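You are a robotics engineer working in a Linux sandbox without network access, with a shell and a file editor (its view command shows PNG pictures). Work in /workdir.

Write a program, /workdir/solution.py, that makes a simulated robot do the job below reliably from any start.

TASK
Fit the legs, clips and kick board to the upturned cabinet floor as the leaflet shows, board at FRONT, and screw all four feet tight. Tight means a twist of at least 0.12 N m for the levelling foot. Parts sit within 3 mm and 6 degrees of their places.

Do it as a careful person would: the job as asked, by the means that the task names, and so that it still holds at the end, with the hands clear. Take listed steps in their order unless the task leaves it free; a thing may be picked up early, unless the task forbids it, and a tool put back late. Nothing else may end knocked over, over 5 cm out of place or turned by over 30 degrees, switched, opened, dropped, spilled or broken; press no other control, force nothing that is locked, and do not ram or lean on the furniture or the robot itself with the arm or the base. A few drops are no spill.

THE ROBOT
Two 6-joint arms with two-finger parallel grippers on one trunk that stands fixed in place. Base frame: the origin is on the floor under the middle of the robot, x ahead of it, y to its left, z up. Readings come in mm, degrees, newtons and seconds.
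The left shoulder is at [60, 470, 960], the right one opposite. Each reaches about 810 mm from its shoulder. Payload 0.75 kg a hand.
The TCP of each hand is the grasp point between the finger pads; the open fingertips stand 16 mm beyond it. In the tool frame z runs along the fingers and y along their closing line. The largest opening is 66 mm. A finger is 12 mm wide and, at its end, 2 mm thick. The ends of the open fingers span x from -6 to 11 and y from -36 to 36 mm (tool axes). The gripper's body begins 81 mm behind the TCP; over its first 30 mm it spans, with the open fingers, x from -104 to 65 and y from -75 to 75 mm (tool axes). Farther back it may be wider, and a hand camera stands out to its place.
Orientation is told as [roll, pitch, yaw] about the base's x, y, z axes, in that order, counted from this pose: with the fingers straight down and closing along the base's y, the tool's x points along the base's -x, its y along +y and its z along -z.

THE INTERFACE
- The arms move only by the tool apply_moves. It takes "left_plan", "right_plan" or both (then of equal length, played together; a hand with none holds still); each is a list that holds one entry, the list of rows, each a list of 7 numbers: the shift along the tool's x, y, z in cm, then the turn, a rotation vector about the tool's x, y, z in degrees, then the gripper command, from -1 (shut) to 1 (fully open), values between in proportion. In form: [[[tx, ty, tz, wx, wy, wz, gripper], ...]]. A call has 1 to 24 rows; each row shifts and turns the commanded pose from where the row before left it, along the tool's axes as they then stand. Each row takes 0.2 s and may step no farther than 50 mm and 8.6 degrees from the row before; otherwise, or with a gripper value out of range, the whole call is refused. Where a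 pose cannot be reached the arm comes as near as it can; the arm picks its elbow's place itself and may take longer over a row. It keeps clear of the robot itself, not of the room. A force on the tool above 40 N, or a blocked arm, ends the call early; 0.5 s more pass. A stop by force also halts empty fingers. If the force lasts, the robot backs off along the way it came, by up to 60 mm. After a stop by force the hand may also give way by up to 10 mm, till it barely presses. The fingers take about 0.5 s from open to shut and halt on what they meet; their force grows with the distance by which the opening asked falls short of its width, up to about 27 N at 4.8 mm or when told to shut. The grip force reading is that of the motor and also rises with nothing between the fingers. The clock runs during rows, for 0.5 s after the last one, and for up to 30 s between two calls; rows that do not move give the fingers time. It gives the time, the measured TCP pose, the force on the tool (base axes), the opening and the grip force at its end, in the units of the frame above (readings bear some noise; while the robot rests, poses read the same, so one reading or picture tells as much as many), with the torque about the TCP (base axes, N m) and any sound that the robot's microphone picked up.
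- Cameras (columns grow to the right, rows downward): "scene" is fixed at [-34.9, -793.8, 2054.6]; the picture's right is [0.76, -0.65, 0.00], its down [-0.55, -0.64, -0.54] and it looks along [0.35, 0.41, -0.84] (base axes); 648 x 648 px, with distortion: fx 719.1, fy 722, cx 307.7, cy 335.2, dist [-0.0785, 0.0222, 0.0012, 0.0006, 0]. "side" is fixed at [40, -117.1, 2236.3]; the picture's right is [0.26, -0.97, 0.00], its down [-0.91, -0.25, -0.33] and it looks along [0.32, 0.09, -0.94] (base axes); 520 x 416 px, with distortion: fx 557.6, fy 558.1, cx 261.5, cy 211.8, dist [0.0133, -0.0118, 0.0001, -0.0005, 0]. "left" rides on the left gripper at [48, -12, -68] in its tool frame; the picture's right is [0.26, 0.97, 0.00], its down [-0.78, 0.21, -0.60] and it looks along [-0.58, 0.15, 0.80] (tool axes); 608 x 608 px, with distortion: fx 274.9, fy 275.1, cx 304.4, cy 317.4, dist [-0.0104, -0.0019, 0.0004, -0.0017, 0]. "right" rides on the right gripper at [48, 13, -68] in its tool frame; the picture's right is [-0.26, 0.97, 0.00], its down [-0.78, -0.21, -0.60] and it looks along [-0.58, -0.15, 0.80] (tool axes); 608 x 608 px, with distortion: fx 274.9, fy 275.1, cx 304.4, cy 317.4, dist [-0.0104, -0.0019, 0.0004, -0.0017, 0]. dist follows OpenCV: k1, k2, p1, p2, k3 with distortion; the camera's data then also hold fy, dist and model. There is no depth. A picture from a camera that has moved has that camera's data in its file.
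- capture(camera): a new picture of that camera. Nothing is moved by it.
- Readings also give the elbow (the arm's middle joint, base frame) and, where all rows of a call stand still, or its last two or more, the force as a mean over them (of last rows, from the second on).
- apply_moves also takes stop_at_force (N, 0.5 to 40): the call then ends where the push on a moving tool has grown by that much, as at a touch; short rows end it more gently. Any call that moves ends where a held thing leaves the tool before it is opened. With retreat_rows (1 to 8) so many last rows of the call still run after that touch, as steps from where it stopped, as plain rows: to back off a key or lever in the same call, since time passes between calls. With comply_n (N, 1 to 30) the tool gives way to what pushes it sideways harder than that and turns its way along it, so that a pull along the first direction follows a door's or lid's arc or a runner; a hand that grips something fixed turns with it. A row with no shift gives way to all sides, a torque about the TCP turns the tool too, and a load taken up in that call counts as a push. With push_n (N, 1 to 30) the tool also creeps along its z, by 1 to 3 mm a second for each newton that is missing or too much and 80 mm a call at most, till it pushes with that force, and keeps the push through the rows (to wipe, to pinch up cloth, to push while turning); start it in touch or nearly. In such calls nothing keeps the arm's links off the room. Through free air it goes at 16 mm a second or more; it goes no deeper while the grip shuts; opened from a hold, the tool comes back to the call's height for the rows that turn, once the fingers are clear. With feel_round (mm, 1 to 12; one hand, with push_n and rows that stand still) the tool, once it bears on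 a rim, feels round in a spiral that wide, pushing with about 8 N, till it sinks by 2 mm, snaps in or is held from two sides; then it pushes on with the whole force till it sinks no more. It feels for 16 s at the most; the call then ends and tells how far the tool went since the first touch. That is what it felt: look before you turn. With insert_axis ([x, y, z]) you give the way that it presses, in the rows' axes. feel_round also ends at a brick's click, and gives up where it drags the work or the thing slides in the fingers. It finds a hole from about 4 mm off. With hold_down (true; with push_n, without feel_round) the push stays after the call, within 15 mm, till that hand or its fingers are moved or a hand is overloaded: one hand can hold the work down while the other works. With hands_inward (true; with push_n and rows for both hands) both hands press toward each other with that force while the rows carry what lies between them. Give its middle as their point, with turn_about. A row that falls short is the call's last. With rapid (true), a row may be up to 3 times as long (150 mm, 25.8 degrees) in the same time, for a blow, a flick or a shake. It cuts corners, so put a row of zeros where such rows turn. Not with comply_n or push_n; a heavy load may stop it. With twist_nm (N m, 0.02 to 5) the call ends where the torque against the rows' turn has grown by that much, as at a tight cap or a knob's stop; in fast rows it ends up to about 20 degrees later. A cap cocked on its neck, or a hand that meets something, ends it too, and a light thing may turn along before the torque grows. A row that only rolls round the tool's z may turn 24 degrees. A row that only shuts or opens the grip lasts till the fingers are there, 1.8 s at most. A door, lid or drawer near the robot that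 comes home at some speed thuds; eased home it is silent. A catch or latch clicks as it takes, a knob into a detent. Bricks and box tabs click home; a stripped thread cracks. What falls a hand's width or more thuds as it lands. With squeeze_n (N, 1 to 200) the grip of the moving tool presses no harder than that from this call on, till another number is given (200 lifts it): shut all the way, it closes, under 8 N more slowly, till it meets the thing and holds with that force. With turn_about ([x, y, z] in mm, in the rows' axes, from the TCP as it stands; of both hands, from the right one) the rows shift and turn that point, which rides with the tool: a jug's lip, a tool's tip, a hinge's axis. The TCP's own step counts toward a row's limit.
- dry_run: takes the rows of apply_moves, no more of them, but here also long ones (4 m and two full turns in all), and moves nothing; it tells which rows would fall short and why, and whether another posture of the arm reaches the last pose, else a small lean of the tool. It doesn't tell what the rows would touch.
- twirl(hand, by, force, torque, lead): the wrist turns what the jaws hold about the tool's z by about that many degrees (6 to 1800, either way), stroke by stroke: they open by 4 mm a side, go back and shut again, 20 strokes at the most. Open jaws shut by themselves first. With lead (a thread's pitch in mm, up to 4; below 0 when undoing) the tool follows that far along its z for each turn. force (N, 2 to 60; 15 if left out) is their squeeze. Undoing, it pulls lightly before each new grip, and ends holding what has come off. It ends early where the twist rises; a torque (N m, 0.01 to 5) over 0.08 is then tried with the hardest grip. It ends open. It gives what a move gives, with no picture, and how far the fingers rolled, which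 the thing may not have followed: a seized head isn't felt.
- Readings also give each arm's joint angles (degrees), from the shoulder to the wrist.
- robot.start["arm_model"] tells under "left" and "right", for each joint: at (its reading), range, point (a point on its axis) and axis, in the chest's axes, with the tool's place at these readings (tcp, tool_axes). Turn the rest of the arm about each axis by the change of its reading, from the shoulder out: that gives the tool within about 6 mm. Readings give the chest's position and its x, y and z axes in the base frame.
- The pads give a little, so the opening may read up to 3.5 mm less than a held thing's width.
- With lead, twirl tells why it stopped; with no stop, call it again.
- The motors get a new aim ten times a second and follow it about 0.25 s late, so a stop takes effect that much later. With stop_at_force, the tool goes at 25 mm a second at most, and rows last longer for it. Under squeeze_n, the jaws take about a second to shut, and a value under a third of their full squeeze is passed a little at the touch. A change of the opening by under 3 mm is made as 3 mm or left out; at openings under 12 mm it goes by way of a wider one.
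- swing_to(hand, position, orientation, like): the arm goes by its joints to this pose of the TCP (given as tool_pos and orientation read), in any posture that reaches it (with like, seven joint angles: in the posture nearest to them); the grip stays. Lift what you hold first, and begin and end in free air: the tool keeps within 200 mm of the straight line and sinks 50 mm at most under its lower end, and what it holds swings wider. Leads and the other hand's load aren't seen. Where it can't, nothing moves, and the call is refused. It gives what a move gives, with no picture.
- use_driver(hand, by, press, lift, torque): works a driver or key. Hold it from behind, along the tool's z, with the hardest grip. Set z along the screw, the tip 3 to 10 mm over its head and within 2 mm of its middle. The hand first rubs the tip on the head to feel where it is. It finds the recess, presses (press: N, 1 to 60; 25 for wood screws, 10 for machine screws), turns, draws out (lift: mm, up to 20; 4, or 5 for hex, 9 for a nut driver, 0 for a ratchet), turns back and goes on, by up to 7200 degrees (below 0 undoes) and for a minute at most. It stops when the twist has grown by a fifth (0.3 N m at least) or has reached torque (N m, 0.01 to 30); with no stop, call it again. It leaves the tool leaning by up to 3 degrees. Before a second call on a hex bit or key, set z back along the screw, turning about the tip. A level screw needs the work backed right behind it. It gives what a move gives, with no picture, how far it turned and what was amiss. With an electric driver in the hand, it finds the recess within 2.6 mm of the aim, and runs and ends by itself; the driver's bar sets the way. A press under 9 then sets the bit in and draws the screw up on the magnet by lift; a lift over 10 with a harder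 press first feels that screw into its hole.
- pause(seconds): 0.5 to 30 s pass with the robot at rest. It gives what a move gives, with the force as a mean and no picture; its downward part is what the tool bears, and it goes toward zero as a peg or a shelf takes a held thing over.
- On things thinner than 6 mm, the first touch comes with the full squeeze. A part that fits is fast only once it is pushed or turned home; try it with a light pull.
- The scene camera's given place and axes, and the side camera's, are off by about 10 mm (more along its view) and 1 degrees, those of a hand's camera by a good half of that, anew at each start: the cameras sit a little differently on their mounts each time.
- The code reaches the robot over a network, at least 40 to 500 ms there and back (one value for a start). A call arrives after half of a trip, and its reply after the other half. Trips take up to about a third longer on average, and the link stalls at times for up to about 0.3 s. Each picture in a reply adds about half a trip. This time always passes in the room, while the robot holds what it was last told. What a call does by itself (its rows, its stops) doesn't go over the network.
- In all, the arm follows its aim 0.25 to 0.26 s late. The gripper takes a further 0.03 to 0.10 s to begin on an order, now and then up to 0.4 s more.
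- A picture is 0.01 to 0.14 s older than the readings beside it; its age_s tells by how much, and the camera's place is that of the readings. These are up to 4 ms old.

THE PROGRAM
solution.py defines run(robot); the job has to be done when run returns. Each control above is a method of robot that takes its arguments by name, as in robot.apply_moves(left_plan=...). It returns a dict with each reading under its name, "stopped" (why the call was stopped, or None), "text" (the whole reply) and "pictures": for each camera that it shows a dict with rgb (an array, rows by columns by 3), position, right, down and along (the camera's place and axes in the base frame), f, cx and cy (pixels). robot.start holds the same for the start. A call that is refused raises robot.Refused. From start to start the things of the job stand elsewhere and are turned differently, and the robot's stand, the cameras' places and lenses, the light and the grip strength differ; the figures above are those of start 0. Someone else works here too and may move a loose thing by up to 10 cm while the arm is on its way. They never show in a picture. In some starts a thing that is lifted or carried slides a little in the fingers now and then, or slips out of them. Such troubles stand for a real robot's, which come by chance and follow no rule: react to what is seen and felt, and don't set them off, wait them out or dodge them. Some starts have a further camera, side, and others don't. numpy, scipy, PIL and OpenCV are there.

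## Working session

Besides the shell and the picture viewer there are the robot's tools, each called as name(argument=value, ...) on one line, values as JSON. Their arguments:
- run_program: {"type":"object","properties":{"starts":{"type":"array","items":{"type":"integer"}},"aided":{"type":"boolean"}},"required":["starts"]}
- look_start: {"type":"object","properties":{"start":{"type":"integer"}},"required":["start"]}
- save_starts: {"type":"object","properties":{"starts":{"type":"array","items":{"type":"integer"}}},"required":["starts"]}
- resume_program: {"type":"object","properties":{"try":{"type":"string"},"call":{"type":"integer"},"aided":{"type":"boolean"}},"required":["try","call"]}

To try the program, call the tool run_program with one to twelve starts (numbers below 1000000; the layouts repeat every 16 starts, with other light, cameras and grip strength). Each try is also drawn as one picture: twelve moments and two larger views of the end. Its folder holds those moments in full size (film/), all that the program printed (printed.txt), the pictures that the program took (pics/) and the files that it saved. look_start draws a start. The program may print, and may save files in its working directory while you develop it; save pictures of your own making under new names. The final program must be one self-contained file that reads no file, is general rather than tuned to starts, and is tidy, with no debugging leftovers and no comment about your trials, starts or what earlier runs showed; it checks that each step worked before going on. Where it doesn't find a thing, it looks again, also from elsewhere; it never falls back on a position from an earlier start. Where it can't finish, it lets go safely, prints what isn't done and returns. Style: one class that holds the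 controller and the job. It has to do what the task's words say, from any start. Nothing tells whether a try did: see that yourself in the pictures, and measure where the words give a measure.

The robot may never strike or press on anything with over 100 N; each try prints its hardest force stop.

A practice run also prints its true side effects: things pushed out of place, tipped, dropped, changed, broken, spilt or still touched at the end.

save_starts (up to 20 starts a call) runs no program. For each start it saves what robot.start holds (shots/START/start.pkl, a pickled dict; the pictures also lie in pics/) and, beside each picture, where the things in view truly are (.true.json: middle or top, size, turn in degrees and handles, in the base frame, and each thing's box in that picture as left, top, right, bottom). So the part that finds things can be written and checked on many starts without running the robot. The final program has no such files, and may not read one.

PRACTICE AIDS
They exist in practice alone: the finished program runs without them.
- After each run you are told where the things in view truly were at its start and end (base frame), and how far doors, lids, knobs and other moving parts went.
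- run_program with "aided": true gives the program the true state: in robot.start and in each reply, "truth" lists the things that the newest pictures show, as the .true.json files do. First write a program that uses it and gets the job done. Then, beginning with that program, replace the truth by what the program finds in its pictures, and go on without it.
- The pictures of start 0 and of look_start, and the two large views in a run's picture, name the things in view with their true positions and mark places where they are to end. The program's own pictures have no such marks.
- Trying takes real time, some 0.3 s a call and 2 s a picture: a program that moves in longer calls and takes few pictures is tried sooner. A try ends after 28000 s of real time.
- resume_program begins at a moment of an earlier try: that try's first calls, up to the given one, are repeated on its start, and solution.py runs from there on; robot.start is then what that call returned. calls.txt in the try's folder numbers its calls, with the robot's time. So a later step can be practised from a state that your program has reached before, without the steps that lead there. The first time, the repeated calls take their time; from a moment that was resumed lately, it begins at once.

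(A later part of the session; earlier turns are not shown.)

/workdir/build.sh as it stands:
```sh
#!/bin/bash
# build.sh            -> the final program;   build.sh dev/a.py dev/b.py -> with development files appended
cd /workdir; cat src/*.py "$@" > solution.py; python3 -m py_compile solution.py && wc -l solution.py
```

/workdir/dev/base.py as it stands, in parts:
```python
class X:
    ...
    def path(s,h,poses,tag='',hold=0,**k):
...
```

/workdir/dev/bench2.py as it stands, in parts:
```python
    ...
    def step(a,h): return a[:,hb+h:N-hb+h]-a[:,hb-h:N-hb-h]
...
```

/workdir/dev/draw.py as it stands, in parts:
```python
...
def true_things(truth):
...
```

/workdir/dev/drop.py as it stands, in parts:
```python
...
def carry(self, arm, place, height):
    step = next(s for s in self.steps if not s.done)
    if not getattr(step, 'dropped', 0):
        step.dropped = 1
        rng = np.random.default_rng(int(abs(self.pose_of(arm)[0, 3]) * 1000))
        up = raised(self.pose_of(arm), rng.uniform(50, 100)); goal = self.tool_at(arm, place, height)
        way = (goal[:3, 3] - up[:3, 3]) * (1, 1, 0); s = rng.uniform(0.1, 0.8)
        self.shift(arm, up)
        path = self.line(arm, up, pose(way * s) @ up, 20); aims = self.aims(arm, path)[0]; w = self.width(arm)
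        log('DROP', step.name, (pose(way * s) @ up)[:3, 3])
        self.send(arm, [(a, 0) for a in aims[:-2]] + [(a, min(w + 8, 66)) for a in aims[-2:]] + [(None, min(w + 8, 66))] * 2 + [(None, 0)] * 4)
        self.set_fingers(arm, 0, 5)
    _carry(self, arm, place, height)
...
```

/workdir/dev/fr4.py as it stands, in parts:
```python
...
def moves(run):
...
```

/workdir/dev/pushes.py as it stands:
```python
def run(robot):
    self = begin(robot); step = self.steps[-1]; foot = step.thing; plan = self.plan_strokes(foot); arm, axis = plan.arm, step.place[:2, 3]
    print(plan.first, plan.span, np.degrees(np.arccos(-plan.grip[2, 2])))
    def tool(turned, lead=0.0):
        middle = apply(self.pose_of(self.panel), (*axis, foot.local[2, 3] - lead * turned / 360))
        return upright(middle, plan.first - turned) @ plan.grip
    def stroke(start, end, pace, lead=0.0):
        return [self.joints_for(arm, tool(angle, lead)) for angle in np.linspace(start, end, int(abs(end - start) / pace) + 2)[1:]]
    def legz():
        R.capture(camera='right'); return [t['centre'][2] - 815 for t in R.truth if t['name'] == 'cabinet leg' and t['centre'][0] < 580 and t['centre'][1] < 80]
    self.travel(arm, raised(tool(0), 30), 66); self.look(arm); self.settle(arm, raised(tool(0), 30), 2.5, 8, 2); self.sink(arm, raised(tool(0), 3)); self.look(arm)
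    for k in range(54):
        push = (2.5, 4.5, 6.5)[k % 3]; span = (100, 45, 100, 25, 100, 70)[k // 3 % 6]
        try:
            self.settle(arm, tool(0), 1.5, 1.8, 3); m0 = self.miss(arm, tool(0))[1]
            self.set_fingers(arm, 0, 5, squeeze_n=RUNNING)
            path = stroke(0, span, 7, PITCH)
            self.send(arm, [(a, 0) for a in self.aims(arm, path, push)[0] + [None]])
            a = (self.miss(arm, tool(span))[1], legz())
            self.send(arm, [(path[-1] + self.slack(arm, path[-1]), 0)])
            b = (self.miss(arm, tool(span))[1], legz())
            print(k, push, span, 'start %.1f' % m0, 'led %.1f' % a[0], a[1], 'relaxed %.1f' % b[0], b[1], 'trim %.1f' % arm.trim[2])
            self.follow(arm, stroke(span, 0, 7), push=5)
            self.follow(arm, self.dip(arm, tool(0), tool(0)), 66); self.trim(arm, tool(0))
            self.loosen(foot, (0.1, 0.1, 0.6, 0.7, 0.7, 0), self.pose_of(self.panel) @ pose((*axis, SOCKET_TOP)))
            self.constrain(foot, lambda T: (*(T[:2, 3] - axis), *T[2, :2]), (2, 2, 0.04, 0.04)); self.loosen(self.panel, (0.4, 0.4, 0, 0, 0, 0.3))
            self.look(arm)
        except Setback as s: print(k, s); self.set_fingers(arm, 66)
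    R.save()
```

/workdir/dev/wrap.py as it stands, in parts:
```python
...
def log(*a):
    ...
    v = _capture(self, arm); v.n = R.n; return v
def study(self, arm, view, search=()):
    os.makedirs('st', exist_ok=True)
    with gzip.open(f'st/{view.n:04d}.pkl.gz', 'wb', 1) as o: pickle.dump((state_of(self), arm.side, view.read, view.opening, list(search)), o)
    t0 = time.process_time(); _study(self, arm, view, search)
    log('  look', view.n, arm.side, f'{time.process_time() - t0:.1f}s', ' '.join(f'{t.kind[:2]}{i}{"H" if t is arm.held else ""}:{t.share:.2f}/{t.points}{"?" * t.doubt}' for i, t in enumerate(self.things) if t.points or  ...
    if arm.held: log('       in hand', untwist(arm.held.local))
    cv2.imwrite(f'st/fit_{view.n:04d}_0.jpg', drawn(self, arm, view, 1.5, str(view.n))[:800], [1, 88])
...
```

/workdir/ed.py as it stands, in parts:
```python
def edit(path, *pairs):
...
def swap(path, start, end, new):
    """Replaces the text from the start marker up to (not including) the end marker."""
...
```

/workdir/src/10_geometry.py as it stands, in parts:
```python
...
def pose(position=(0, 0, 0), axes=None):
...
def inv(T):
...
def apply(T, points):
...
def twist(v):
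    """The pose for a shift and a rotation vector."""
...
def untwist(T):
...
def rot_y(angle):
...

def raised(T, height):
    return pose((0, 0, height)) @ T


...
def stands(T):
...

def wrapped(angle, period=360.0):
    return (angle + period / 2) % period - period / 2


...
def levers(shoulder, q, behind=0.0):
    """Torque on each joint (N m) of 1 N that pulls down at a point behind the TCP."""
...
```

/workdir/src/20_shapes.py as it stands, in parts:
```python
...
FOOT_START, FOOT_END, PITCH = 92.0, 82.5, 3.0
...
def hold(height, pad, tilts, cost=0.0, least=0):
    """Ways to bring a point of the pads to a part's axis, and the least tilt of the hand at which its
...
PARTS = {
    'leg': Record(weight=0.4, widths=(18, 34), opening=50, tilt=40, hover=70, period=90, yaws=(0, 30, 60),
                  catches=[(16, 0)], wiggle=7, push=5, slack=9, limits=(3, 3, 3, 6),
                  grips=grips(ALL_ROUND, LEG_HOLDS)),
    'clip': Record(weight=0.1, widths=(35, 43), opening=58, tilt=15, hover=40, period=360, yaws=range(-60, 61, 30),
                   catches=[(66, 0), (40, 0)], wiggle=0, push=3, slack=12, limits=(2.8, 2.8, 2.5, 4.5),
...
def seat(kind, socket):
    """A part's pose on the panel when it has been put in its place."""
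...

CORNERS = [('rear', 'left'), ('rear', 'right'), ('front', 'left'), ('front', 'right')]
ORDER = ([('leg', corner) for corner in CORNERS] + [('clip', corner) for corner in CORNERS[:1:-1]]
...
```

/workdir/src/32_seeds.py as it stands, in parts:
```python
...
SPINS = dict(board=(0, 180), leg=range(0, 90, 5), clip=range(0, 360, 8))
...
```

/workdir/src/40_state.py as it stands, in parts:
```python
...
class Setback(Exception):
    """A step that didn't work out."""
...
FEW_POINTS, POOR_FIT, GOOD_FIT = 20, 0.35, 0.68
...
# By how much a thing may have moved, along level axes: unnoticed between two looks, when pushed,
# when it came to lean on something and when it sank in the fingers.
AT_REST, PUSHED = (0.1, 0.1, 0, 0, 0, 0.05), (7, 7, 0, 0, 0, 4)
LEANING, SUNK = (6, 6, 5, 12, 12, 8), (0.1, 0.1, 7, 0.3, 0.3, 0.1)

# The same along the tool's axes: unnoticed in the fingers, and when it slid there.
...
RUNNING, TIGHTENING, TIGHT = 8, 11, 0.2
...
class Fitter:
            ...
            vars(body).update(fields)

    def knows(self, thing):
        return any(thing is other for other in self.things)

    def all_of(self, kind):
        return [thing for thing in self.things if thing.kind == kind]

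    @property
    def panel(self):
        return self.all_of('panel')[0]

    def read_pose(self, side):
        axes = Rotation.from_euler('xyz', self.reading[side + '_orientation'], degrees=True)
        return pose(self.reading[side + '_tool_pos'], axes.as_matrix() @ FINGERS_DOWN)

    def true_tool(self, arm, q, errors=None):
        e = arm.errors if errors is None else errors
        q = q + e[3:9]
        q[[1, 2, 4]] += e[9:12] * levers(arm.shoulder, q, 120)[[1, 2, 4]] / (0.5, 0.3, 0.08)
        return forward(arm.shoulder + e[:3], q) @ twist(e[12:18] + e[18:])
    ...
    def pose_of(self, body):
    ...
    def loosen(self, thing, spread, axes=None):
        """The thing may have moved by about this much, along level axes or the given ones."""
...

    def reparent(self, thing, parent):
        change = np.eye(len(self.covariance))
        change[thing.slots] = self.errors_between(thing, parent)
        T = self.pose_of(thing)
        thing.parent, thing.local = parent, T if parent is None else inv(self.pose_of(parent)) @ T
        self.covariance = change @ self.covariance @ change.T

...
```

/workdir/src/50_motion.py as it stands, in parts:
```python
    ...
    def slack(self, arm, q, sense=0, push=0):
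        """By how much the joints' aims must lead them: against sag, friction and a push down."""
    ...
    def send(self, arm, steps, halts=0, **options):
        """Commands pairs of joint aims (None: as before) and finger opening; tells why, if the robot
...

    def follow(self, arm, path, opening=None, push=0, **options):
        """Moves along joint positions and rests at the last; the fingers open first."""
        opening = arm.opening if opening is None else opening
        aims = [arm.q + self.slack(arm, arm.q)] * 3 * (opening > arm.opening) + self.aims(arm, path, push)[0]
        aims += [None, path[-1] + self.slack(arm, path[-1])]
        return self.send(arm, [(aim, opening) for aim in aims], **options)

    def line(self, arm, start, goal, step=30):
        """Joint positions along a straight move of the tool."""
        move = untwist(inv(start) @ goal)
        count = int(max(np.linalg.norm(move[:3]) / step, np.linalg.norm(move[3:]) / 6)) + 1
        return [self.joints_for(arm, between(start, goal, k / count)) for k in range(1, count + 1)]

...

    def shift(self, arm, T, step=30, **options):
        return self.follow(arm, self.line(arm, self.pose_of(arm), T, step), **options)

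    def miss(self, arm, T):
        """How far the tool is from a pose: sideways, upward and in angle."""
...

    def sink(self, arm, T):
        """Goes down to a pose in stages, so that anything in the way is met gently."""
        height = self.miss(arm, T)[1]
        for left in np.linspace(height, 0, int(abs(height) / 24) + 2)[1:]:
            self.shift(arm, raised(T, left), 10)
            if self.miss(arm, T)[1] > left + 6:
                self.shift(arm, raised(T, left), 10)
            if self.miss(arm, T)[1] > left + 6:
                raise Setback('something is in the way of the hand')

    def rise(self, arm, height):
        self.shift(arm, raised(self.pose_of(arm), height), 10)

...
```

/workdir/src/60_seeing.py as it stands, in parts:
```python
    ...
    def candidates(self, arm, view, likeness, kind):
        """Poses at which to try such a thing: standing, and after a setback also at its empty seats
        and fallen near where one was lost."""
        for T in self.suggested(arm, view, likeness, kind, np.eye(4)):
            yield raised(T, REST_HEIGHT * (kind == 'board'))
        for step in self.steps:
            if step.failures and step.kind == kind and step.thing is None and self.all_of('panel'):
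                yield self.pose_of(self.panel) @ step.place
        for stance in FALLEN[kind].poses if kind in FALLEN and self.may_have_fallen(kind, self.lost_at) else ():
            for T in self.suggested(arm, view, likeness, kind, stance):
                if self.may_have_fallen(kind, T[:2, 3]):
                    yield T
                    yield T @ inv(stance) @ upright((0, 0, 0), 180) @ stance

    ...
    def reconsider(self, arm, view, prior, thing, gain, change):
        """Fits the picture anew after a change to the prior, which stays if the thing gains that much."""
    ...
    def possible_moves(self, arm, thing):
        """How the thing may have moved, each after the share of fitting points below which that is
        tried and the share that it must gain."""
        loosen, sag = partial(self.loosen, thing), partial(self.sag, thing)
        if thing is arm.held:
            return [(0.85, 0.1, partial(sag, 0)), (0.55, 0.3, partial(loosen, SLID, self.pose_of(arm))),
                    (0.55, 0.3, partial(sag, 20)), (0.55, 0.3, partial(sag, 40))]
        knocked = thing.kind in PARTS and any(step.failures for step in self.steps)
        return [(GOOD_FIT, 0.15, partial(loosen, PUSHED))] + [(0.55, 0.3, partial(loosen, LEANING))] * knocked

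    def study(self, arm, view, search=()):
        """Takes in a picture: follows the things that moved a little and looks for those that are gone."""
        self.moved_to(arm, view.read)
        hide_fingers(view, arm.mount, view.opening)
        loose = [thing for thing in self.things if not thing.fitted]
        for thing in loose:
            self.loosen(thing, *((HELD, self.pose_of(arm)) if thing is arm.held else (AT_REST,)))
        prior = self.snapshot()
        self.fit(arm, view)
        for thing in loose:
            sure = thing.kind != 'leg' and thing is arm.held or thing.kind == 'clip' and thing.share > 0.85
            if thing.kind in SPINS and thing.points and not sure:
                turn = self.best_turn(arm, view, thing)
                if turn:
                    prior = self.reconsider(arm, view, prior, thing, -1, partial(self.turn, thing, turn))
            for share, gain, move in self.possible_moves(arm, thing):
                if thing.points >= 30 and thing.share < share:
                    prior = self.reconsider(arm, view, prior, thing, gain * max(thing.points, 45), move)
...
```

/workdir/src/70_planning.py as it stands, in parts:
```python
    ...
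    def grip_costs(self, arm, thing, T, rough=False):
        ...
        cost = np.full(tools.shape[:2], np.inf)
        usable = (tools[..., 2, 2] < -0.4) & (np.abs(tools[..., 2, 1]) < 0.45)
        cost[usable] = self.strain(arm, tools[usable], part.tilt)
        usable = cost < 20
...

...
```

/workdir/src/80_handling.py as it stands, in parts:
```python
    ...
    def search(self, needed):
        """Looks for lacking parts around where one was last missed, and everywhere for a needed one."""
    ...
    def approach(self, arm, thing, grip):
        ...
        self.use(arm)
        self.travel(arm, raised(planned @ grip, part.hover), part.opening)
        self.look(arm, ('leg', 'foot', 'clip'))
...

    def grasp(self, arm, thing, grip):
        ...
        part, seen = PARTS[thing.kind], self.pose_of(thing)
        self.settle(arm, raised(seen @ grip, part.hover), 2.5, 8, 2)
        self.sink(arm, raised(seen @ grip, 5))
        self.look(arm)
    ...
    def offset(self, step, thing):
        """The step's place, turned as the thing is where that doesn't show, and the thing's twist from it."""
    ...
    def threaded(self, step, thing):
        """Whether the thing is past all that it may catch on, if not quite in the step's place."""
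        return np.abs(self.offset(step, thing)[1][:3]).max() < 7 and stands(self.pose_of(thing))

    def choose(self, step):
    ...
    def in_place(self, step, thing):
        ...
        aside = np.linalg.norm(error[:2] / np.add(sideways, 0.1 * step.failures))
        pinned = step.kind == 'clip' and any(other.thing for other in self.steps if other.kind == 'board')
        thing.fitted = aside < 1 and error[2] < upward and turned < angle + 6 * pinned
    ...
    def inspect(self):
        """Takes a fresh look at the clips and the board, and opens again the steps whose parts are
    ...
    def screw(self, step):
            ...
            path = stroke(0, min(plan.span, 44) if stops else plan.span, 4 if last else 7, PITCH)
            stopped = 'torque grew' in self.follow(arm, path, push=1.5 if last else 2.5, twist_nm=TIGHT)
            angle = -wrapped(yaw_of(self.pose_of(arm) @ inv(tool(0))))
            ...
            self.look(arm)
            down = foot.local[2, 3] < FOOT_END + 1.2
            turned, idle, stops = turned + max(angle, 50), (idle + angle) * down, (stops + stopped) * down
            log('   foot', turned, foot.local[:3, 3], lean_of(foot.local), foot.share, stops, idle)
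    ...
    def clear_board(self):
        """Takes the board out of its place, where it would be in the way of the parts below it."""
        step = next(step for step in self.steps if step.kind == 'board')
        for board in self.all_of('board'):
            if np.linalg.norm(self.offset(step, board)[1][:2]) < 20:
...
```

View /workdir/v/a.png

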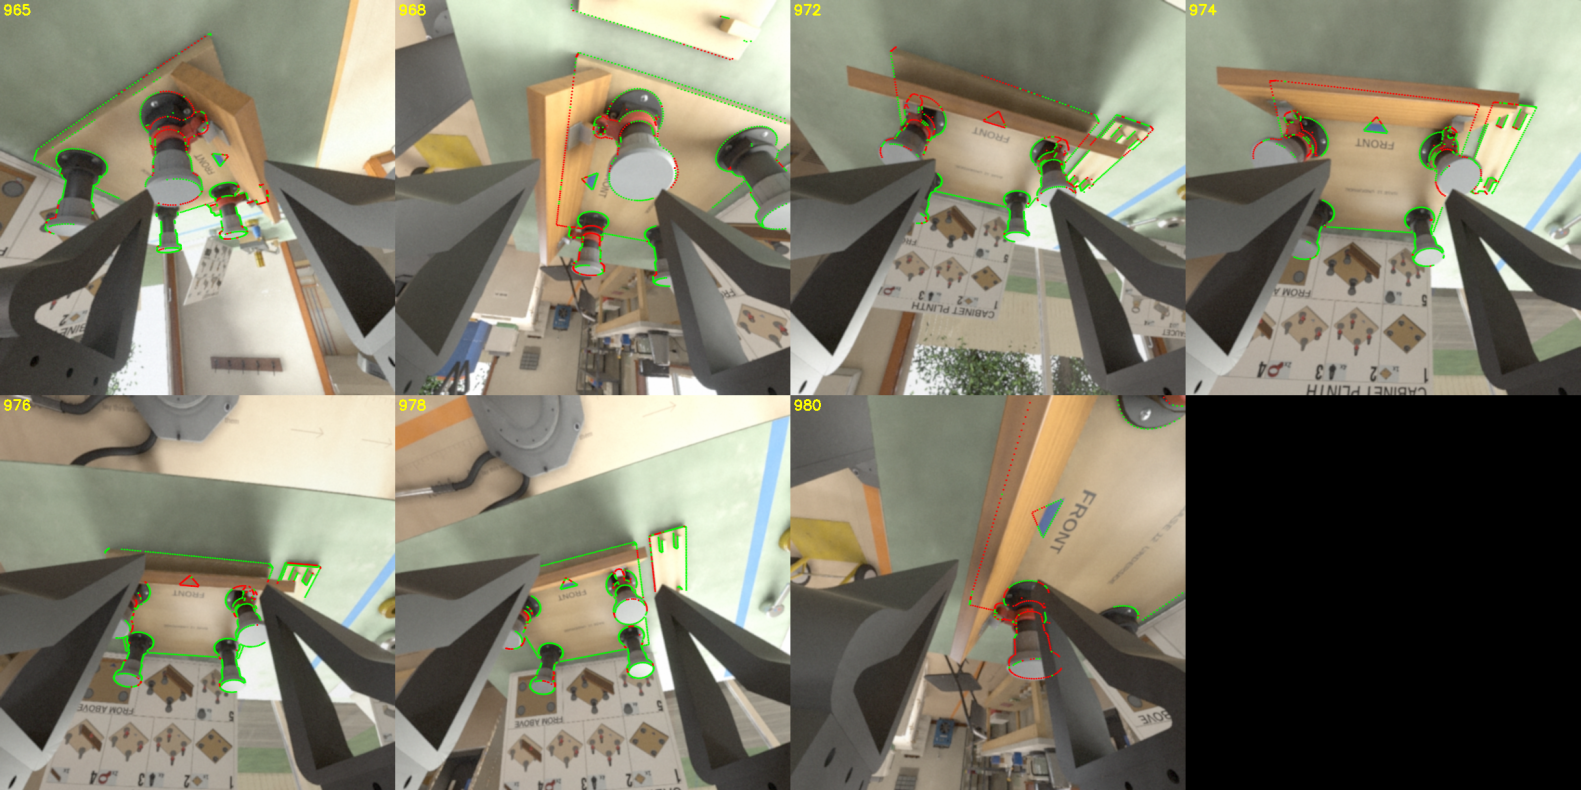

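```bash
cd /workdir; cat > dev/s7.py <<'E'
import re,sys,glob,numpy as np
for run in sorted(glob.glob('/workdir/runs/02[457]_start*')):
    try: lines=open(run+'/debug.txt').read().split('\n')
    except FileNotFoundError: continue
    k=-1; on=False; S={}
    for l in lines:
        if ' strokes ' in l: k+=1; on=True
        elif 'CHECKPOINT tight' in l or 'SETBACK' in l: on=False
        elif on and '  look' in l:
            m=re.search(r'bo\d+:(\S+)/(\d+)(\?*)',l)
            if m: S.setdefault(k,[]).append((float(m[1]),int(m[2]),len(m[3])))
    print(run[-9:],' | '.join(f"{k}: n{len(v)} min {min(x[0] for x in v):.2f} med {np.median([x[0] for x in v]):.2f} pts {np.median([x[1] for x in v]):.0f}{' DOUBT%d'%max(x[2] for x in v) if any(x[2] for x in v) else ''}" for k,v in S.items()))
E
python3 dev/s7.py | cut -c1-210
```

```text
4_start66 
4_start67 2: n11 min 0.74 med 0.95 pts 44 | 3: n13 min 0.32 med 0.40 pts 143 DOUBT1
4_start68 1: n1 min 0.85 med 0.85 pts 59 | 2: n11 min 0.59 med 0.78 pts 77 | 3: n11 min 0.73 med 0.80 pts 126
4_start69 2: n11 min 0.84 med 0.89 pts 48 | 3: n11 min 0.40 med 0.54 pts 131
4_start70 
4_start71 2: n11 min 0.66 med 0.70 pts 46 | 3: n16 min 0.55 med 0.77 pts 80
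4_start72 1: n17 min 0.77 med 0.85 pts 31 | 2: n11 min 0.28 med 0.44 pts 56 DOUBT1 | 3: n11 min 0.35 med 0.48 pts 117
4_start73 
4_start74 2: n11 min 0.73 med 0.82 pts 60 | 3: n12 min 0.31 med 0.34 pts 148 DOUBT9
4_start75 2: n11 min 0.53 med 0.69 pts 58 | 3: n12 min 0.74 med 0.80 pts 124
4_start78 2: n14 min 0.10 med 0.69 pts 38 DOUBT1 | 3: n11 min 0.79 med 0.82 pts 124
4_start81 2: n11 min 0.66 med 0.98 pts 53 | 3: n15 min 0.39 med 0.64 pts 118
5_start66 1: n3 min 0.73 med 0.75 pts 22 | 2: n11 min 0.88 med 0.95 pts 45 | 3: n12 min 0.74 med 0.81 pts 103
5_start70 2: n12 min 0.70 med 0.82 pts 65 | 3: n11 min 0.64 med 0.88 pts 103
5_start73 2: n11 min 0.62 med 0.83 pts 77 | 3: n11 min 0.45 med 0.83 pts 143
5_start76 1: n1 min 0.62 med 0.62 pts 21 | 2: n11 min 0.55 med 0.98 pts 46 | 3: n11 min 0.76 med 0.80 pts 115
5_start77 1: n1 min 0.95 med 0.95 pts 21 | 2: n11 min 0.92 med 0.98 pts 47 | 3: n11 min 0.79 med 0.83 pts 121
5_start79 1: n9 min 0.21 med 0.22 pts 29 DOUBT2 | 2: n11 min 0.80 med 0.97 pts 38 | 3: n12 min 0.69 med 0.81 pts 114
5_start80 2: n11 min 0.19 med 0.44 pts 70 DOUBT1 | 3: n11 min 0.34 med 0.42 pts 108 DOUBT1
5_start82 1: n1 min 0.83 med 0.83 pts 23 | 2: n12 min 0.91 med 0.95 pts 46 | 3: n11 min 0.73 med 0.78 pts 113
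5_start83 2: n11 min 0.93 med 1.00 pts 44 | 3: n13 min 0.62 med 0.77 pts 154
5_start84 1: n19 min 0.71 med 0.82 pts 38 | 2: n11 min 0.26 med 0.33 pts 56 DOUBT8 | 3: n11 min 0.54 med 0.67 pts 133
_start101 2: n11 min 0.85 med 0.96 pts 47 | 3: n11 min 0.42 med 0.83 pts 151
_start103 2: n11 min 0.52 med 0.76 pts 66 | 3: n16 min 0.49 med 0.72 pts 86
_start107 2: n11 min 0.33 med 0.92 pts 54 DOUBT1 | 3: n12 min 0.74 med 0.83 pts 136
_start108 1: n4 min 0.91 med 0.97 pts 22 | 2: n11 min 0.89 med 0.92 pts 30 | 3: n11 min 0.78 med 0.83 pts 125
_start109 1: n1 min 0.93 med 0.93 pts 27 | 2: n11 min 0.57 med 0.85 pts 78 | 3: n11 min 0.81 med 0.84 pts 119
_start111 2: n11 min 0.64 med 0.95 pts 44 | 3: n12 min 0.71 med 0.77 pts 124
_start112 2: n13 min 0.53 med 0.79 pts 66 | 3: n12 min 0.77 med 0.81 pts 152
_start113 2: n17 min 0.61 med 0.93 pts 31 | 3: n14 min 0.67 med 0.81 pts 119
_start114 1: n13 min 0.48 med 0.56 pts 28 | 2: n11 min 0.25 med 0.32 pts 59 DOUBT8 | 3: n11 min 0.64 med 0.78 pts 112
_start115 2: n12 min 0.69 med 0.85 pts 56 | 3: n13 min 0.65 med 0.72 pts 114
_start116 1: n20 min 0.68 med 0.71 pts 70 | 2: n11 min 0.64 med 0.88 pts 72 | 3: n11 min 0.78 med 0.83 pts 155
_start126 2: n15 min 0.88 med 0.98 pts 47 | 3: n15 min 0.33 med 0.93 pts 62 DOUBT1
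```

```bash
cd /workdir; cat ed.py; cat > /tmp/e.py <<'E'
from ed import *
edit('20', '''CORNERS = [('rear', 'left')''', '''# A board that hangs by its pins tips outward, about a line through this point.
PIVOT = np.array([-7.75, 0, 26])


def tipped(angle):
    return seat('board', None) @ pose(PIVOT, rot_y(-angle)) @ pose(-PIVOT)


CORNERS = [('rear', 'left')''')
edit('40', '''# when it came to lean on something and when it sank in the fingers.
AT_REST, PUSHED = (0.1, 0.1, 0, 0, 0, 0.05), (7, 7, 0, 0, 0, 4)
LEANING, SUNK = (6, 6, 5, 12, 12, 8), (0.1, 0.1, 7, 0.3, 0.3, 0.1)
''', '''# when it came to lean on something, when it sank in the fingers and when it tipped on its pins.
AT_REST, PUSHED = (0.1, 0.1, 0, 0, 0, 0.05), (7, 7, 0, 0, 0, 4)
LEANING, SUNK, TIPPED = (6, 6, 5, 12, 12, 8), (0.1, 0.1, 7, 0.3, 0.3, 0.1), (2.5, 2, 1, 0.5, 3.5, 1.2)
''', '''    def reparent(self, thing, parent):''', '''    def tip(self, board, angle):
        """Takes the board to have tipped in its place by about this angle."""
        board.local = tipped(angle)
        self.loosen(board, TIPPED)

    def reparent(self, thing, parent):''')
edit('50', '''    def line(self, arm, start, goal, step=30):''', '''    def bear_on(self, arm, path, push, **options):
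        """Moves along joint positions with a push down and keeps a little of it at the end, where a
        joint that sprang back would lift what the fingers hold."""
        aims, sense = self.aims(arm, path, push)
        lowering = sense * (sense * levers(arm.shoulder, path[-1]) > 0)
        aims += [None, path[-1] + self.slack(arm, path[-1], lowering, 1)]
        return self.send(arm, [(aim, arm.opening) for aim in aims], **options)

    def line(self, arm, start, goal, step=30):''',
 '''    def follow(self, arm, path, opening=None, push=0, **options):''', '''    def follow(self, arm, path, opening=None):''',
 '''self.aims(arm, path, push)[0]
        aims += [None, path[-1] + self.slack(arm, path[-1])]
        return self.send(arm, [(aim, opening) for aim in aims], **options)''', '''self.aims(arm, path)[0]
        aims += [None, path[-1] + self.slack(arm, path[-1])]
        self.send(arm, [(aim, opening) for aim in aims])''',
 '''    def shift(self, arm, T, step=30, **options):
        return self.follow(arm, self.line(arm, self.pose_of(arm), T, step), **options)''', '''    def shift(self, arm, T, step=30):
        self.follow(arm, self.line(arm, self.pose_of(arm), T, step))''')
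edit('60', '''                yield self.pose_of(self.panel) @ step.place
''', '''                for place in map(tipped, (0, 10, 20)) if kind == 'board' else [step.place]:
                    yield self.pose_of(self.panel) @ place
''', '''        knocked = thing.kind in PARTS and any(step.failures for step in self.steps)
        return [(GOOD_FIT, 0.15, partial(loosen, PUSHED))] + [(0.55, 0.3, partial(loosen, LEANING))] * knocked
''', '''        knocked = thing.kind in PARTS and any(step.failures for step in self.steps)
        hangs = thing.kind == 'board' and thing.parent is self.panel and self.threaded(self.board_step, thing)
        tips = [(0.55, 0.2, partial(self.tip, thing, angle)) for angle in (3, 10, 17, 23)] * hangs
        others = [(GOOD_FIT, 0.15, partial(loosen, PUSHED))] + [(0.55, 0.3, partial(loosen, LEANING))] * knocked
        return tips + others * (not thing.fitted)
''', '''                    prior = self.reconsider(arm, view, prior, thing, -1, partial(self.turn, thing, turn))
            for share''', '''                    prior = self.reconsider(arm, view, prior, thing, -1, partial(self.turn, thing, turn))
        for thing in self.things:
            for share''')
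edit('40', '''    def read_pose(self, side):''', '''    @property
    def board_step(self):
        return next(step for step in self.steps if step.kind == 'board')

    def read_pose(self, side):''')
edit('80', '''        return np.abs(self.offset(step, thing)[1][:3]).max() < 7 and stands(self.pose_of(thing))
''', '''        point = PIVOT * (step.kind == 'board')
        return np.abs(apply(twist(self.offset(step, thing)[1]), point) - point).max() < 7 and stands(self.pose_of(thing))
''', '''self.follow(arm, path, push=1.5 if last else 2.5, twist_nm=TIGHT)''', '''self.bear_on(arm, path, 1.5 if last else 2.5, twist_nm=TIGHT)''',
'''            down = foot.local[2, 3] < FOOT_END + 1.2
''', '''            if self.board_step.thing.local[2, 2] < 0.99:
                self.rise(arm, 30)
                self.inspect()
                raise Setback('the board has tipped')
            down = foot.local[2, 3] < FOOT_END + 1.2
''', '''        step = next(step for step in self.steps if step.kind == 'board')
        for board in self.all_of('board'):''', '''        step = self.board_step
        for board in self.all_of('board'):''',
"""any(other.thing for other in self.steps if other.kind == 'board')""", """self.board_step.thing is not None""")
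E
PYTHONPATH=/workdir python3 /tmp/e.py; grep -n "self.shift(.*=\|self.follow(.*=" src/*.py; python3 dev/s6.py 0
```

```text
def edit(path, *pairs):
    path = '/workdir/src/' + [f for f in __import__('os').listdir('/workdir/src') if f.startswith(path)][0]
    s = open(path).read()
    for a, b in zip(pairs[::2], pairs[1::2]):
        assert s.count(a) == 1, (path, s.count(a), a)
        s = s.replace(a, b)
    open(path, 'w').write(s)
def swap(path, start, end, new):
    """Replaces the text from the start marker up to (not including) the end marker."""
    path = '/workdir/src/' + [f for f in __import__('os').listdir('/workdir/src') if f.startswith(path)][0]
    s = open(path).read(); assert s.count(start) == 1, (s.count(start), start)
    i = s.index(start); j = s.index(end, i + 1) if end else len(s)
    open(path, 'w').write(s[:i] + new + s[j:])Traceback (most recent call last):
  File "/workdir/dev/s6.py", line 6, in <module>
    arm,v=pic(f,n); f.loosen(f.steps[-1].thing,(0,0,2,0,0,0)); f.study(arm,v); print(n,show(f))
                                                               ~~~~~~~^^^^^^^
  File "src", line 1464, in study
  File "src", line 1444, in possible_moves
TypeError: can't multiply sequence by non-int of type 'numpy.bool'
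```

View /workdir/v/a.png

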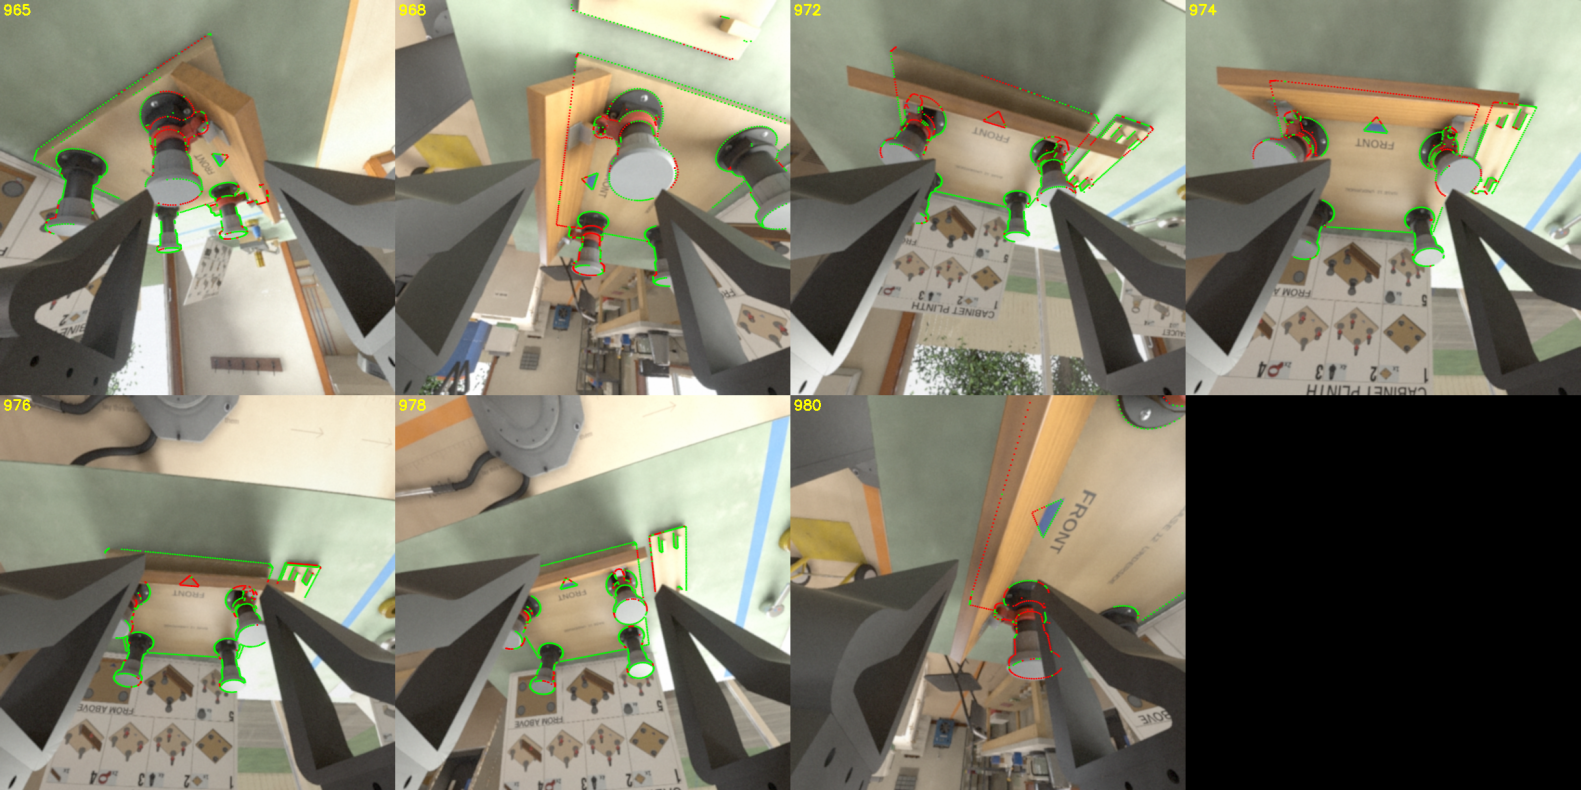

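```bash
cd /workdir; cat > /tmp/e.py <<'E'
from ed import *
swap('60', "        knocked = thing.kind in PARTS and", "    def study(", '''        moves = []
        if thing.kind == 'board' and thing.parent and self.threaded(self.board_step, thing):
            moves += [(0.55, 0.2, partial(self.tip, thing, angle)) for angle in (3, 10, 17, 23)]
        if not thing.fitted:
            moves.append((GOOD_FIT, 0.15, partial(loosen, PUSHED)))
            if thing.kind in PARTS and any(step.failures for step in self.steps):
                moves.append((0.55, 0.3, partial(loosen, LEANING)))
        return moves

''')
edit('60', '''        for thing in loose:
            sure = thing.kind != 'leg' and thing is arm.held or thing.kind == 'clip' and thing.share > 0.85
            if thing.kind in SPINS and thing.points and not sure:
''', '''        for thing in self.things:
            sure = thing.kind != 'leg' and thing is arm.held or thing.kind == 'clip' and thing.share > 0.85
            if thing.kind in SPINS and thing.points and not (sure or thing.fitted):
''', '''        for thing in self.things:
            for share''', '''            for share''',
"thing.kind == 'board' and thing.parent and self.threaded", "thing.kind == 'board' and thing.parent and thing.parent.kind == 'panel' and self.threaded")
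E
PYTHONPATH=/workdir python3 /tmp/e.py; python3 dev/s6.py 0
```

```text
844 pa0:0.94/158 re1:0.81/26 le3:0.84/25 le5:0.41/29 cl6:0.33/88? bo8:0.72/145 fo9:1.00/35 fo10:0.80/56 fo11:0.75/112 fo12:0.84/64
864 pa0:0.92/145 le3:0.96/23 le5:0.59/29 cl6:0.34/88?? bo8:0.82/150 fo9:1.00/42 fo10:0.58/57 fo11:0.43/110 fo12:0.82/71
904 pa0:0.92/142 le3:0.96/23 le5:0.73/26 cl6:0.30/87??? bo8:0.82/130 fo9:1.00/39 fo10:0.62/55 fo11:0.65/110 fo12:0.75/80
940 pa0:0.66/147 le3:0.91/23 le5:0.42/26 cl6:0.29/83???? bo8:0.55/139 fo9:0.97/39 fo10:0.63/51 fo11:0.71/111 fo12:0.46/68
957 pa0:0.70/148 re1:0.83/23 le3:0.92/24 le5:0.38/26 cl6:0.29/93????? bo8:0.59/139 fo9:0.97/40 fo10:0.58/55 fo11:0.77/111 fo12:0.46/69
962 pa0:0.66/130 le3:0.91/23 le5:0.22/27 cl6:0.25/79?????? bo8:0.76/113 fo9:1.00/36 fo10:0.62/55 fo11:0.75/111 fo12:0.49/67
965 pa0:0.86/323 re1:0.81/48 le2:1.00/20 le3:0.95/41 le4:1.00/22 le5:0.41/22 cl6:0.23/57??????? cl7:0.58/24 bo8:0.94/132 fo9:0.88/110 fo10:0.73/56 fo11:0.80/103 fo12:0.61/70 [(array([ 13.4,  -1.5,   3.3,   0.3, -26.5,   1.7]), 0)] []
968 pa0:0.95/348 re1:0.74/62 le2:0.83/35 le3:1.00/22 le5:0.48/23 cl6:0.23/60??????? cl7:0.69/86 bo8:0.85/215 fo9:0.94/53 fo10:0.91/55 fo11:0.65/71 fo12:0.52/100 [(array([ 13.2,  -2.5,   4. ,   0.3, -26.4,   1.6]), 0)] []
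   offset front board [ 13.23  -2.47   3.97   0.29 -26.42   1.55] 0.85 215
False
972 pa0:0.90/272 re1:0.73/226 le2:1.00/29 cl6:0.44/62 cl7:0.76/62 bo8:0.86/176 fo9:0.92/85 fo10:0.72/46 fo11:0.54/70 fo12:0.45/51 [(array([ 13.4,  -2.5,   4. ,   0.3, -26.5,   1.6]), 0)] []
974 pa0:0.94/268 re1:0.89/163 le2:0.95/21 cl6:0.42/66 cl7:0.81/73 bo8:0.83/146 fo9:0.98/90 fo10:0.94/47 fo11:0.49/71 fo12:0.50/36 [(array([ 13.5,  -2.4,   3.8,   0.3, -26.4,   1.6]), 0)] []
976 pa0:0.98/283 re1:0.89/124 le2:0.85/34 le3:1.00/35 cl7:0.76/55 bo8:0.78/60 fo9:0.95/87 fo10:0.86/99 fo11:0.99/68 fo12:0.63/38 [(array([ 13.5,  -2.5,   3.8,   0.3, -26.5,   1.5]), 0)] []
    again rest 26.4 10.2 35.2 0.77
978 pa0:0.97/354 re1:0.62/176 le2:0.78/27 le3:0.96/23 cl6:0.50/28 cl7:0.88/48 bo8:1.00/57 fo9:0.90/102 fo10:0.68/95 fo11:0.63/83 fo12:0.69/45 [(array([ 13.6,  -2.4,   3.8,   0.3, -26.5,   1.5]), 0)] []
    again board 15.8 -13.4 -26.2 0.31
    again board 15.8 -13.4 -29.6 0.31
    again board 15.8 -13.4 -15.8 0.45
    again board 15.8 -13.4 8.8 0.71
980 pa0:0.91/109 le5:0.11/27 cl6:0.37/52 bo8:0.71/78 fo12:0.16/87? [(array([ 12.6,  -1.5,   4.9,  -0.2, -26.4,   1.5]), 0)] []
namespace(cost=np.float64(11.740396168147353), arm=namespace(kind='arm', side='left', shoulder=array([ 59.8, 469.9, 959.9]), slots=slice(0, 24, None), errors=array([ 6.58,  2.84,  1.51, -0.55,  0.29, -0.43,  2.54, -0.59, -2.64, -0.13,  0.67, -0.5 , -0.8 ,  0.94, -1.53,  0.13, -0.15, -0.43, -0.01, -1.09,  0.94, -0.02,  0.1 , -0.02]), q=array([-41.94,  38.86,  65.16, -10.24,  69.64,  52.64]), told_mount=array([[  0.26,  -0.78,  -0.58,  47.47],
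       [  0.97,   0.21,   0.15, -11.97],
       [  0.  ,  -0.6 ,   0.8 , -68.12],
       [  0.  ,   0.  ,   0.  ,   1.  ]]), mount=array([[  0.26,  -0.78,  -0.58,  48.72],
       [  0.97,   0.2 ,   0.15, -16.71],
       [ -0.  ,  -0.6 ,   0.8 , -68.5 ],
       [  0.  ,   0.  ,   0.  ,   1.  ]]), command=None, opening=66.0, held=None, trim=array([0., 0., 0., 0., 0., 0.]), outward=np.float64(1.0), parked=False), grip=array([[ 0.  ,  1.  , -0.  , -0.  ],
       [ 1.  , -0.  , -0.09, -2.99],
       [-0.09,  0.  , -1.  , 78.26],
       [ 0.  ,  0.  ,  0.  ,  1.  ]]), hold=np.int64(3), spot=None)
```

View /workdir/v/a.png

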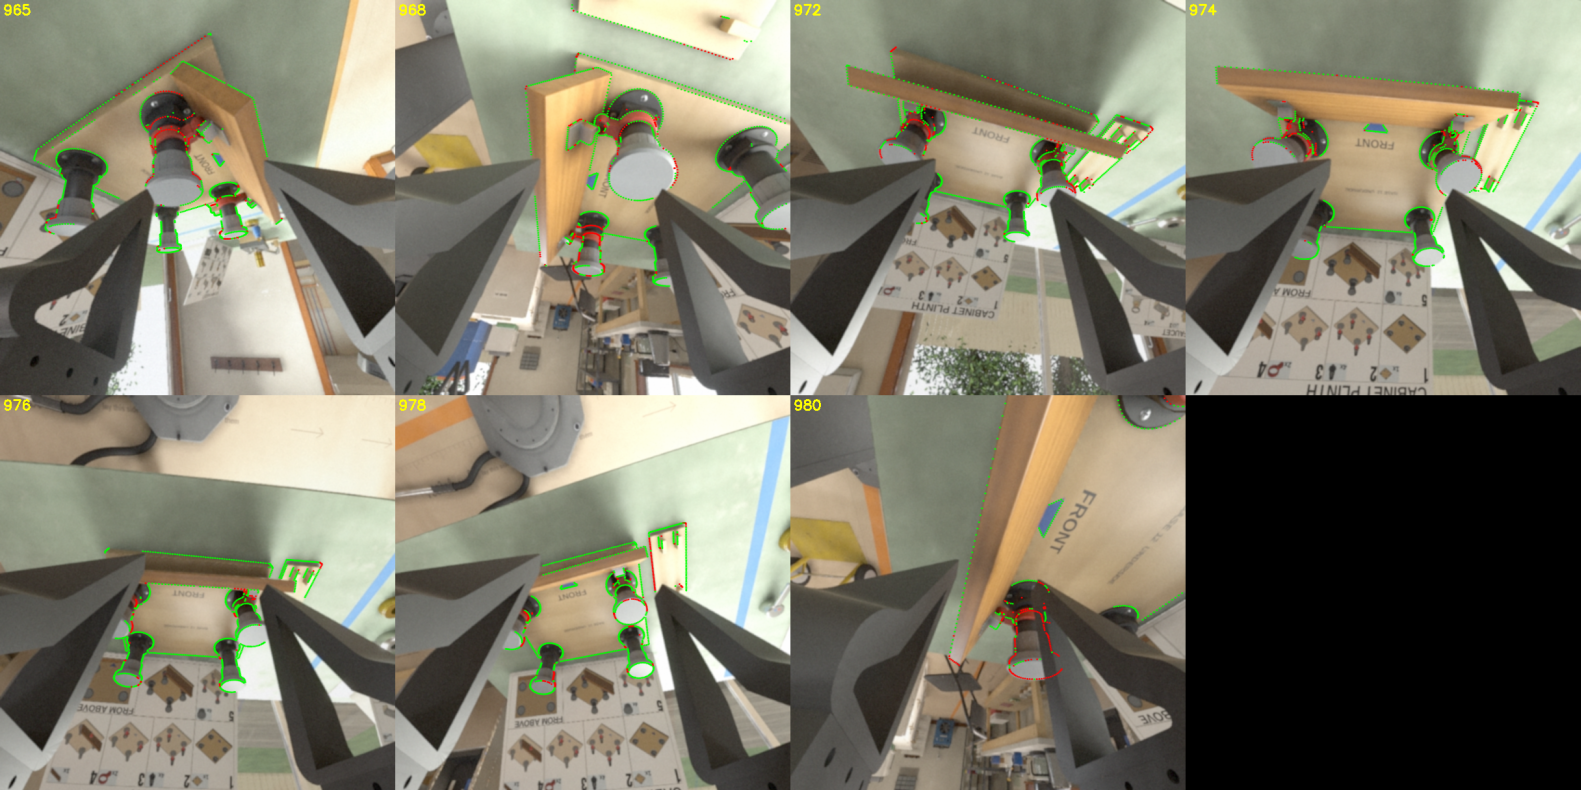

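```bash
cd /workdir; cat > /tmp/e.py <<'E'
from ed import *
edit('10', '''def raised(T, height):
    return pose((0, 0, height)) @ T
''', '''def raised(T, height, up=(0, 0, 1)):
    return pose(np.multiply(up, height)) @ T
''', '''def wrapped(''', '''def slant(T):
    """The way up along a thing that stands or leans, for each mm of height."""
    return T[:3, 2] / T[2, 2] if stands(T) else (0, 0, 1)


def wrapped(''')
swap('50', "    def sink(self, arm, T):", "    def rise(", '''    def sink(self, arm, T, up=(0, 0, 1)):
        """Goes down to a pose in stages, so that anything in the way is met gently."""
        height = self.miss(arm, T)[1]
        for left in np.linspace(height, 0, int(abs(height) / 24) + 2)[1:]:
            self.shift(arm, raised(T, left, up), 10)
            if self.miss(arm, T)[1] > left + 6:
                self.shift(arm, raised(T, left, up), 10)
            if self.miss(arm, T)[1] > left + 6:
                raise Setback('something is in the way of the hand')

''')
edit('60', "(3, 10, 17, 23)", "(3, 10, 18, 26)", "(0, 10, 20)) if kind", "(0, 12, 24)) if kind")
edit('70', "np.abs(tools[..., 2, 1]) < 0.45", "np.abs(tools[..., 2, 1]) < 0.52")
edit('80', "raised(planned @ grip, part.hover)", "raised(planned @ grip, part.hover, slant(planned))",
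 "raised(seen @ grip, part.hover), 2.5", "raised(seen @ grip, part.hover, slant(seen)), 2.5",
 "self.sink(arm, raised(seen @ grip, 5))", "self.sink(arm, raised(seen @ grip, 5, slant(seen)), slant(seen))")
E
PYTHONPATH=/workdir python3 /tmp/e.py
cat > dev/truthlog.py <<'E'

# ---- development: the true state of the front parts after each look
_look = Fitter.look
def look(self, arm, *a, **k):
    try: _look(self, arm, *a, **k)
    finally:
        if R.truth and self.board_step.thing or any(s.failures for s in self.steps):
            P = self.pose_of(self.panel); out = []
            for kind, T, tilt in true_things(R.truth or []):
                if kind in ('leg', 'clip', 'board') and (inv(P) @ T)[0, 3] < 0 and abs((inv(P) @ T)[1, 3]) < 150: out.append(f'{kind[0]}{"LR"[int((inv(P) @ T)[1, 3] < 0)]} z{T[2, 3] - 750:.0f} t{tilt}')
            log('      true', ' '.join(out), '| board', [untwist(inv(self.board_step.place) @ inv(P) @ self.pose_of(b)).round(1) for b in self.all_of('board')])
Fitter.look = look
E
./build.sh dev/rec.py dev/wrap.py dev/bedrun.py dev/truthlog.py
```

```text
2218 solution.py
```

resume_program(try="028_start1009", call=780, aided=true)

```text
start 1009: the program ran to its end; ended at 2444 s after 137 calls; force stops 0; side effects: none; picture: runs/032_start1009/film.png
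truly, at the start (base frame, mm): cabinet floor panel middle [577.0, 83.0, 769.0], turned -91.0 degrees; cabinet leg middle [384.0, -78.0, 793.0], turned -64.0 degrees; cabinet leg middle [376.0, -183.0, 793.0], turned -107.0 degrees; cabinet leg middle [491.0, -125.0, 793.0], turned -78.0 degrees; cabinet leg middle [478.0, -217.0, 793.0], turned -98.0 degrees; kick board clip middle [427.0, 428.0, 757.0], turned -63.0 degrees; kick board clip middle [619.0, 372.0, 757.0], turned -78.0 degrees; oak kick board middle [520.0, 282.0, 804.0], turned -179.0 degrees; levelling foot middle [590.0, -122.0, 768.0], turned -86.0 degrees; levelling foot middle [575.0, -215.0, 768.0], turned -91.0 degrees; levelling foot middle [674.0, -110.0, 768.0], turned -85.0 degrees; levelling foot middle [685.0, -197.0, 768.0], turned -91.0 degrees; board rest middle [520.0, 289.0, 763.0], turned -179.0 degrees
truly, at the end (base frame, mm): cabinet floor panel middle [577.0, 82.0, 769.0], turned -91.0 degrees; cabinet leg middle [667.0, 186.0, 815.0], turned -1.0 degrees; cabinet leg middle [663.0, -24.0, 815.0], turned 179.0 degrees; cabinet leg middle [520.0, 188.0, 815.0], turned -1.0 degrees; cabinet leg middle [517.0, -22.0, 815.0], turned -91.0 degrees; kick board clip middle [509.0, 188.0, 799.0], turned -90.0 degrees; kick board clip middle [506.0, -22.0, 799.0], turned -88.0 degrees; oak kick board middle [473.0, 83.0, 814.0], turned -91.0 degrees; levelling foot middle [663.0, -24.0, 850.0], turned -108.0 degrees; levelling foot middle [667.0, 186.0, 850.0], turned -85.0 degrees; levelling foot middle [517.0, -22.0, 850.0], turned -106.0 degrees; levelling foot middle [520.0, 188.0, 850.0], turned -92.0 degrees; bearing ring middle [430.0, 525.0, 754.0], turned -90.0 degrees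; bearing ring middle [430.0, 610.0, 754.0], turned -90.0 degrees; cartridge nut middle [520.0, 525.0, 759.0], turned -90.0 degrees; faucet cartridge middle [518.0, 610.0, 782.0], turned -90.0 degrees
Setback with the front right foot: the board has tipped.
Setback with the front board: the front board does not sit right.
All parts are in place and all feet are tight.
calls 137 time 2443.9 undone [] failures 3
```

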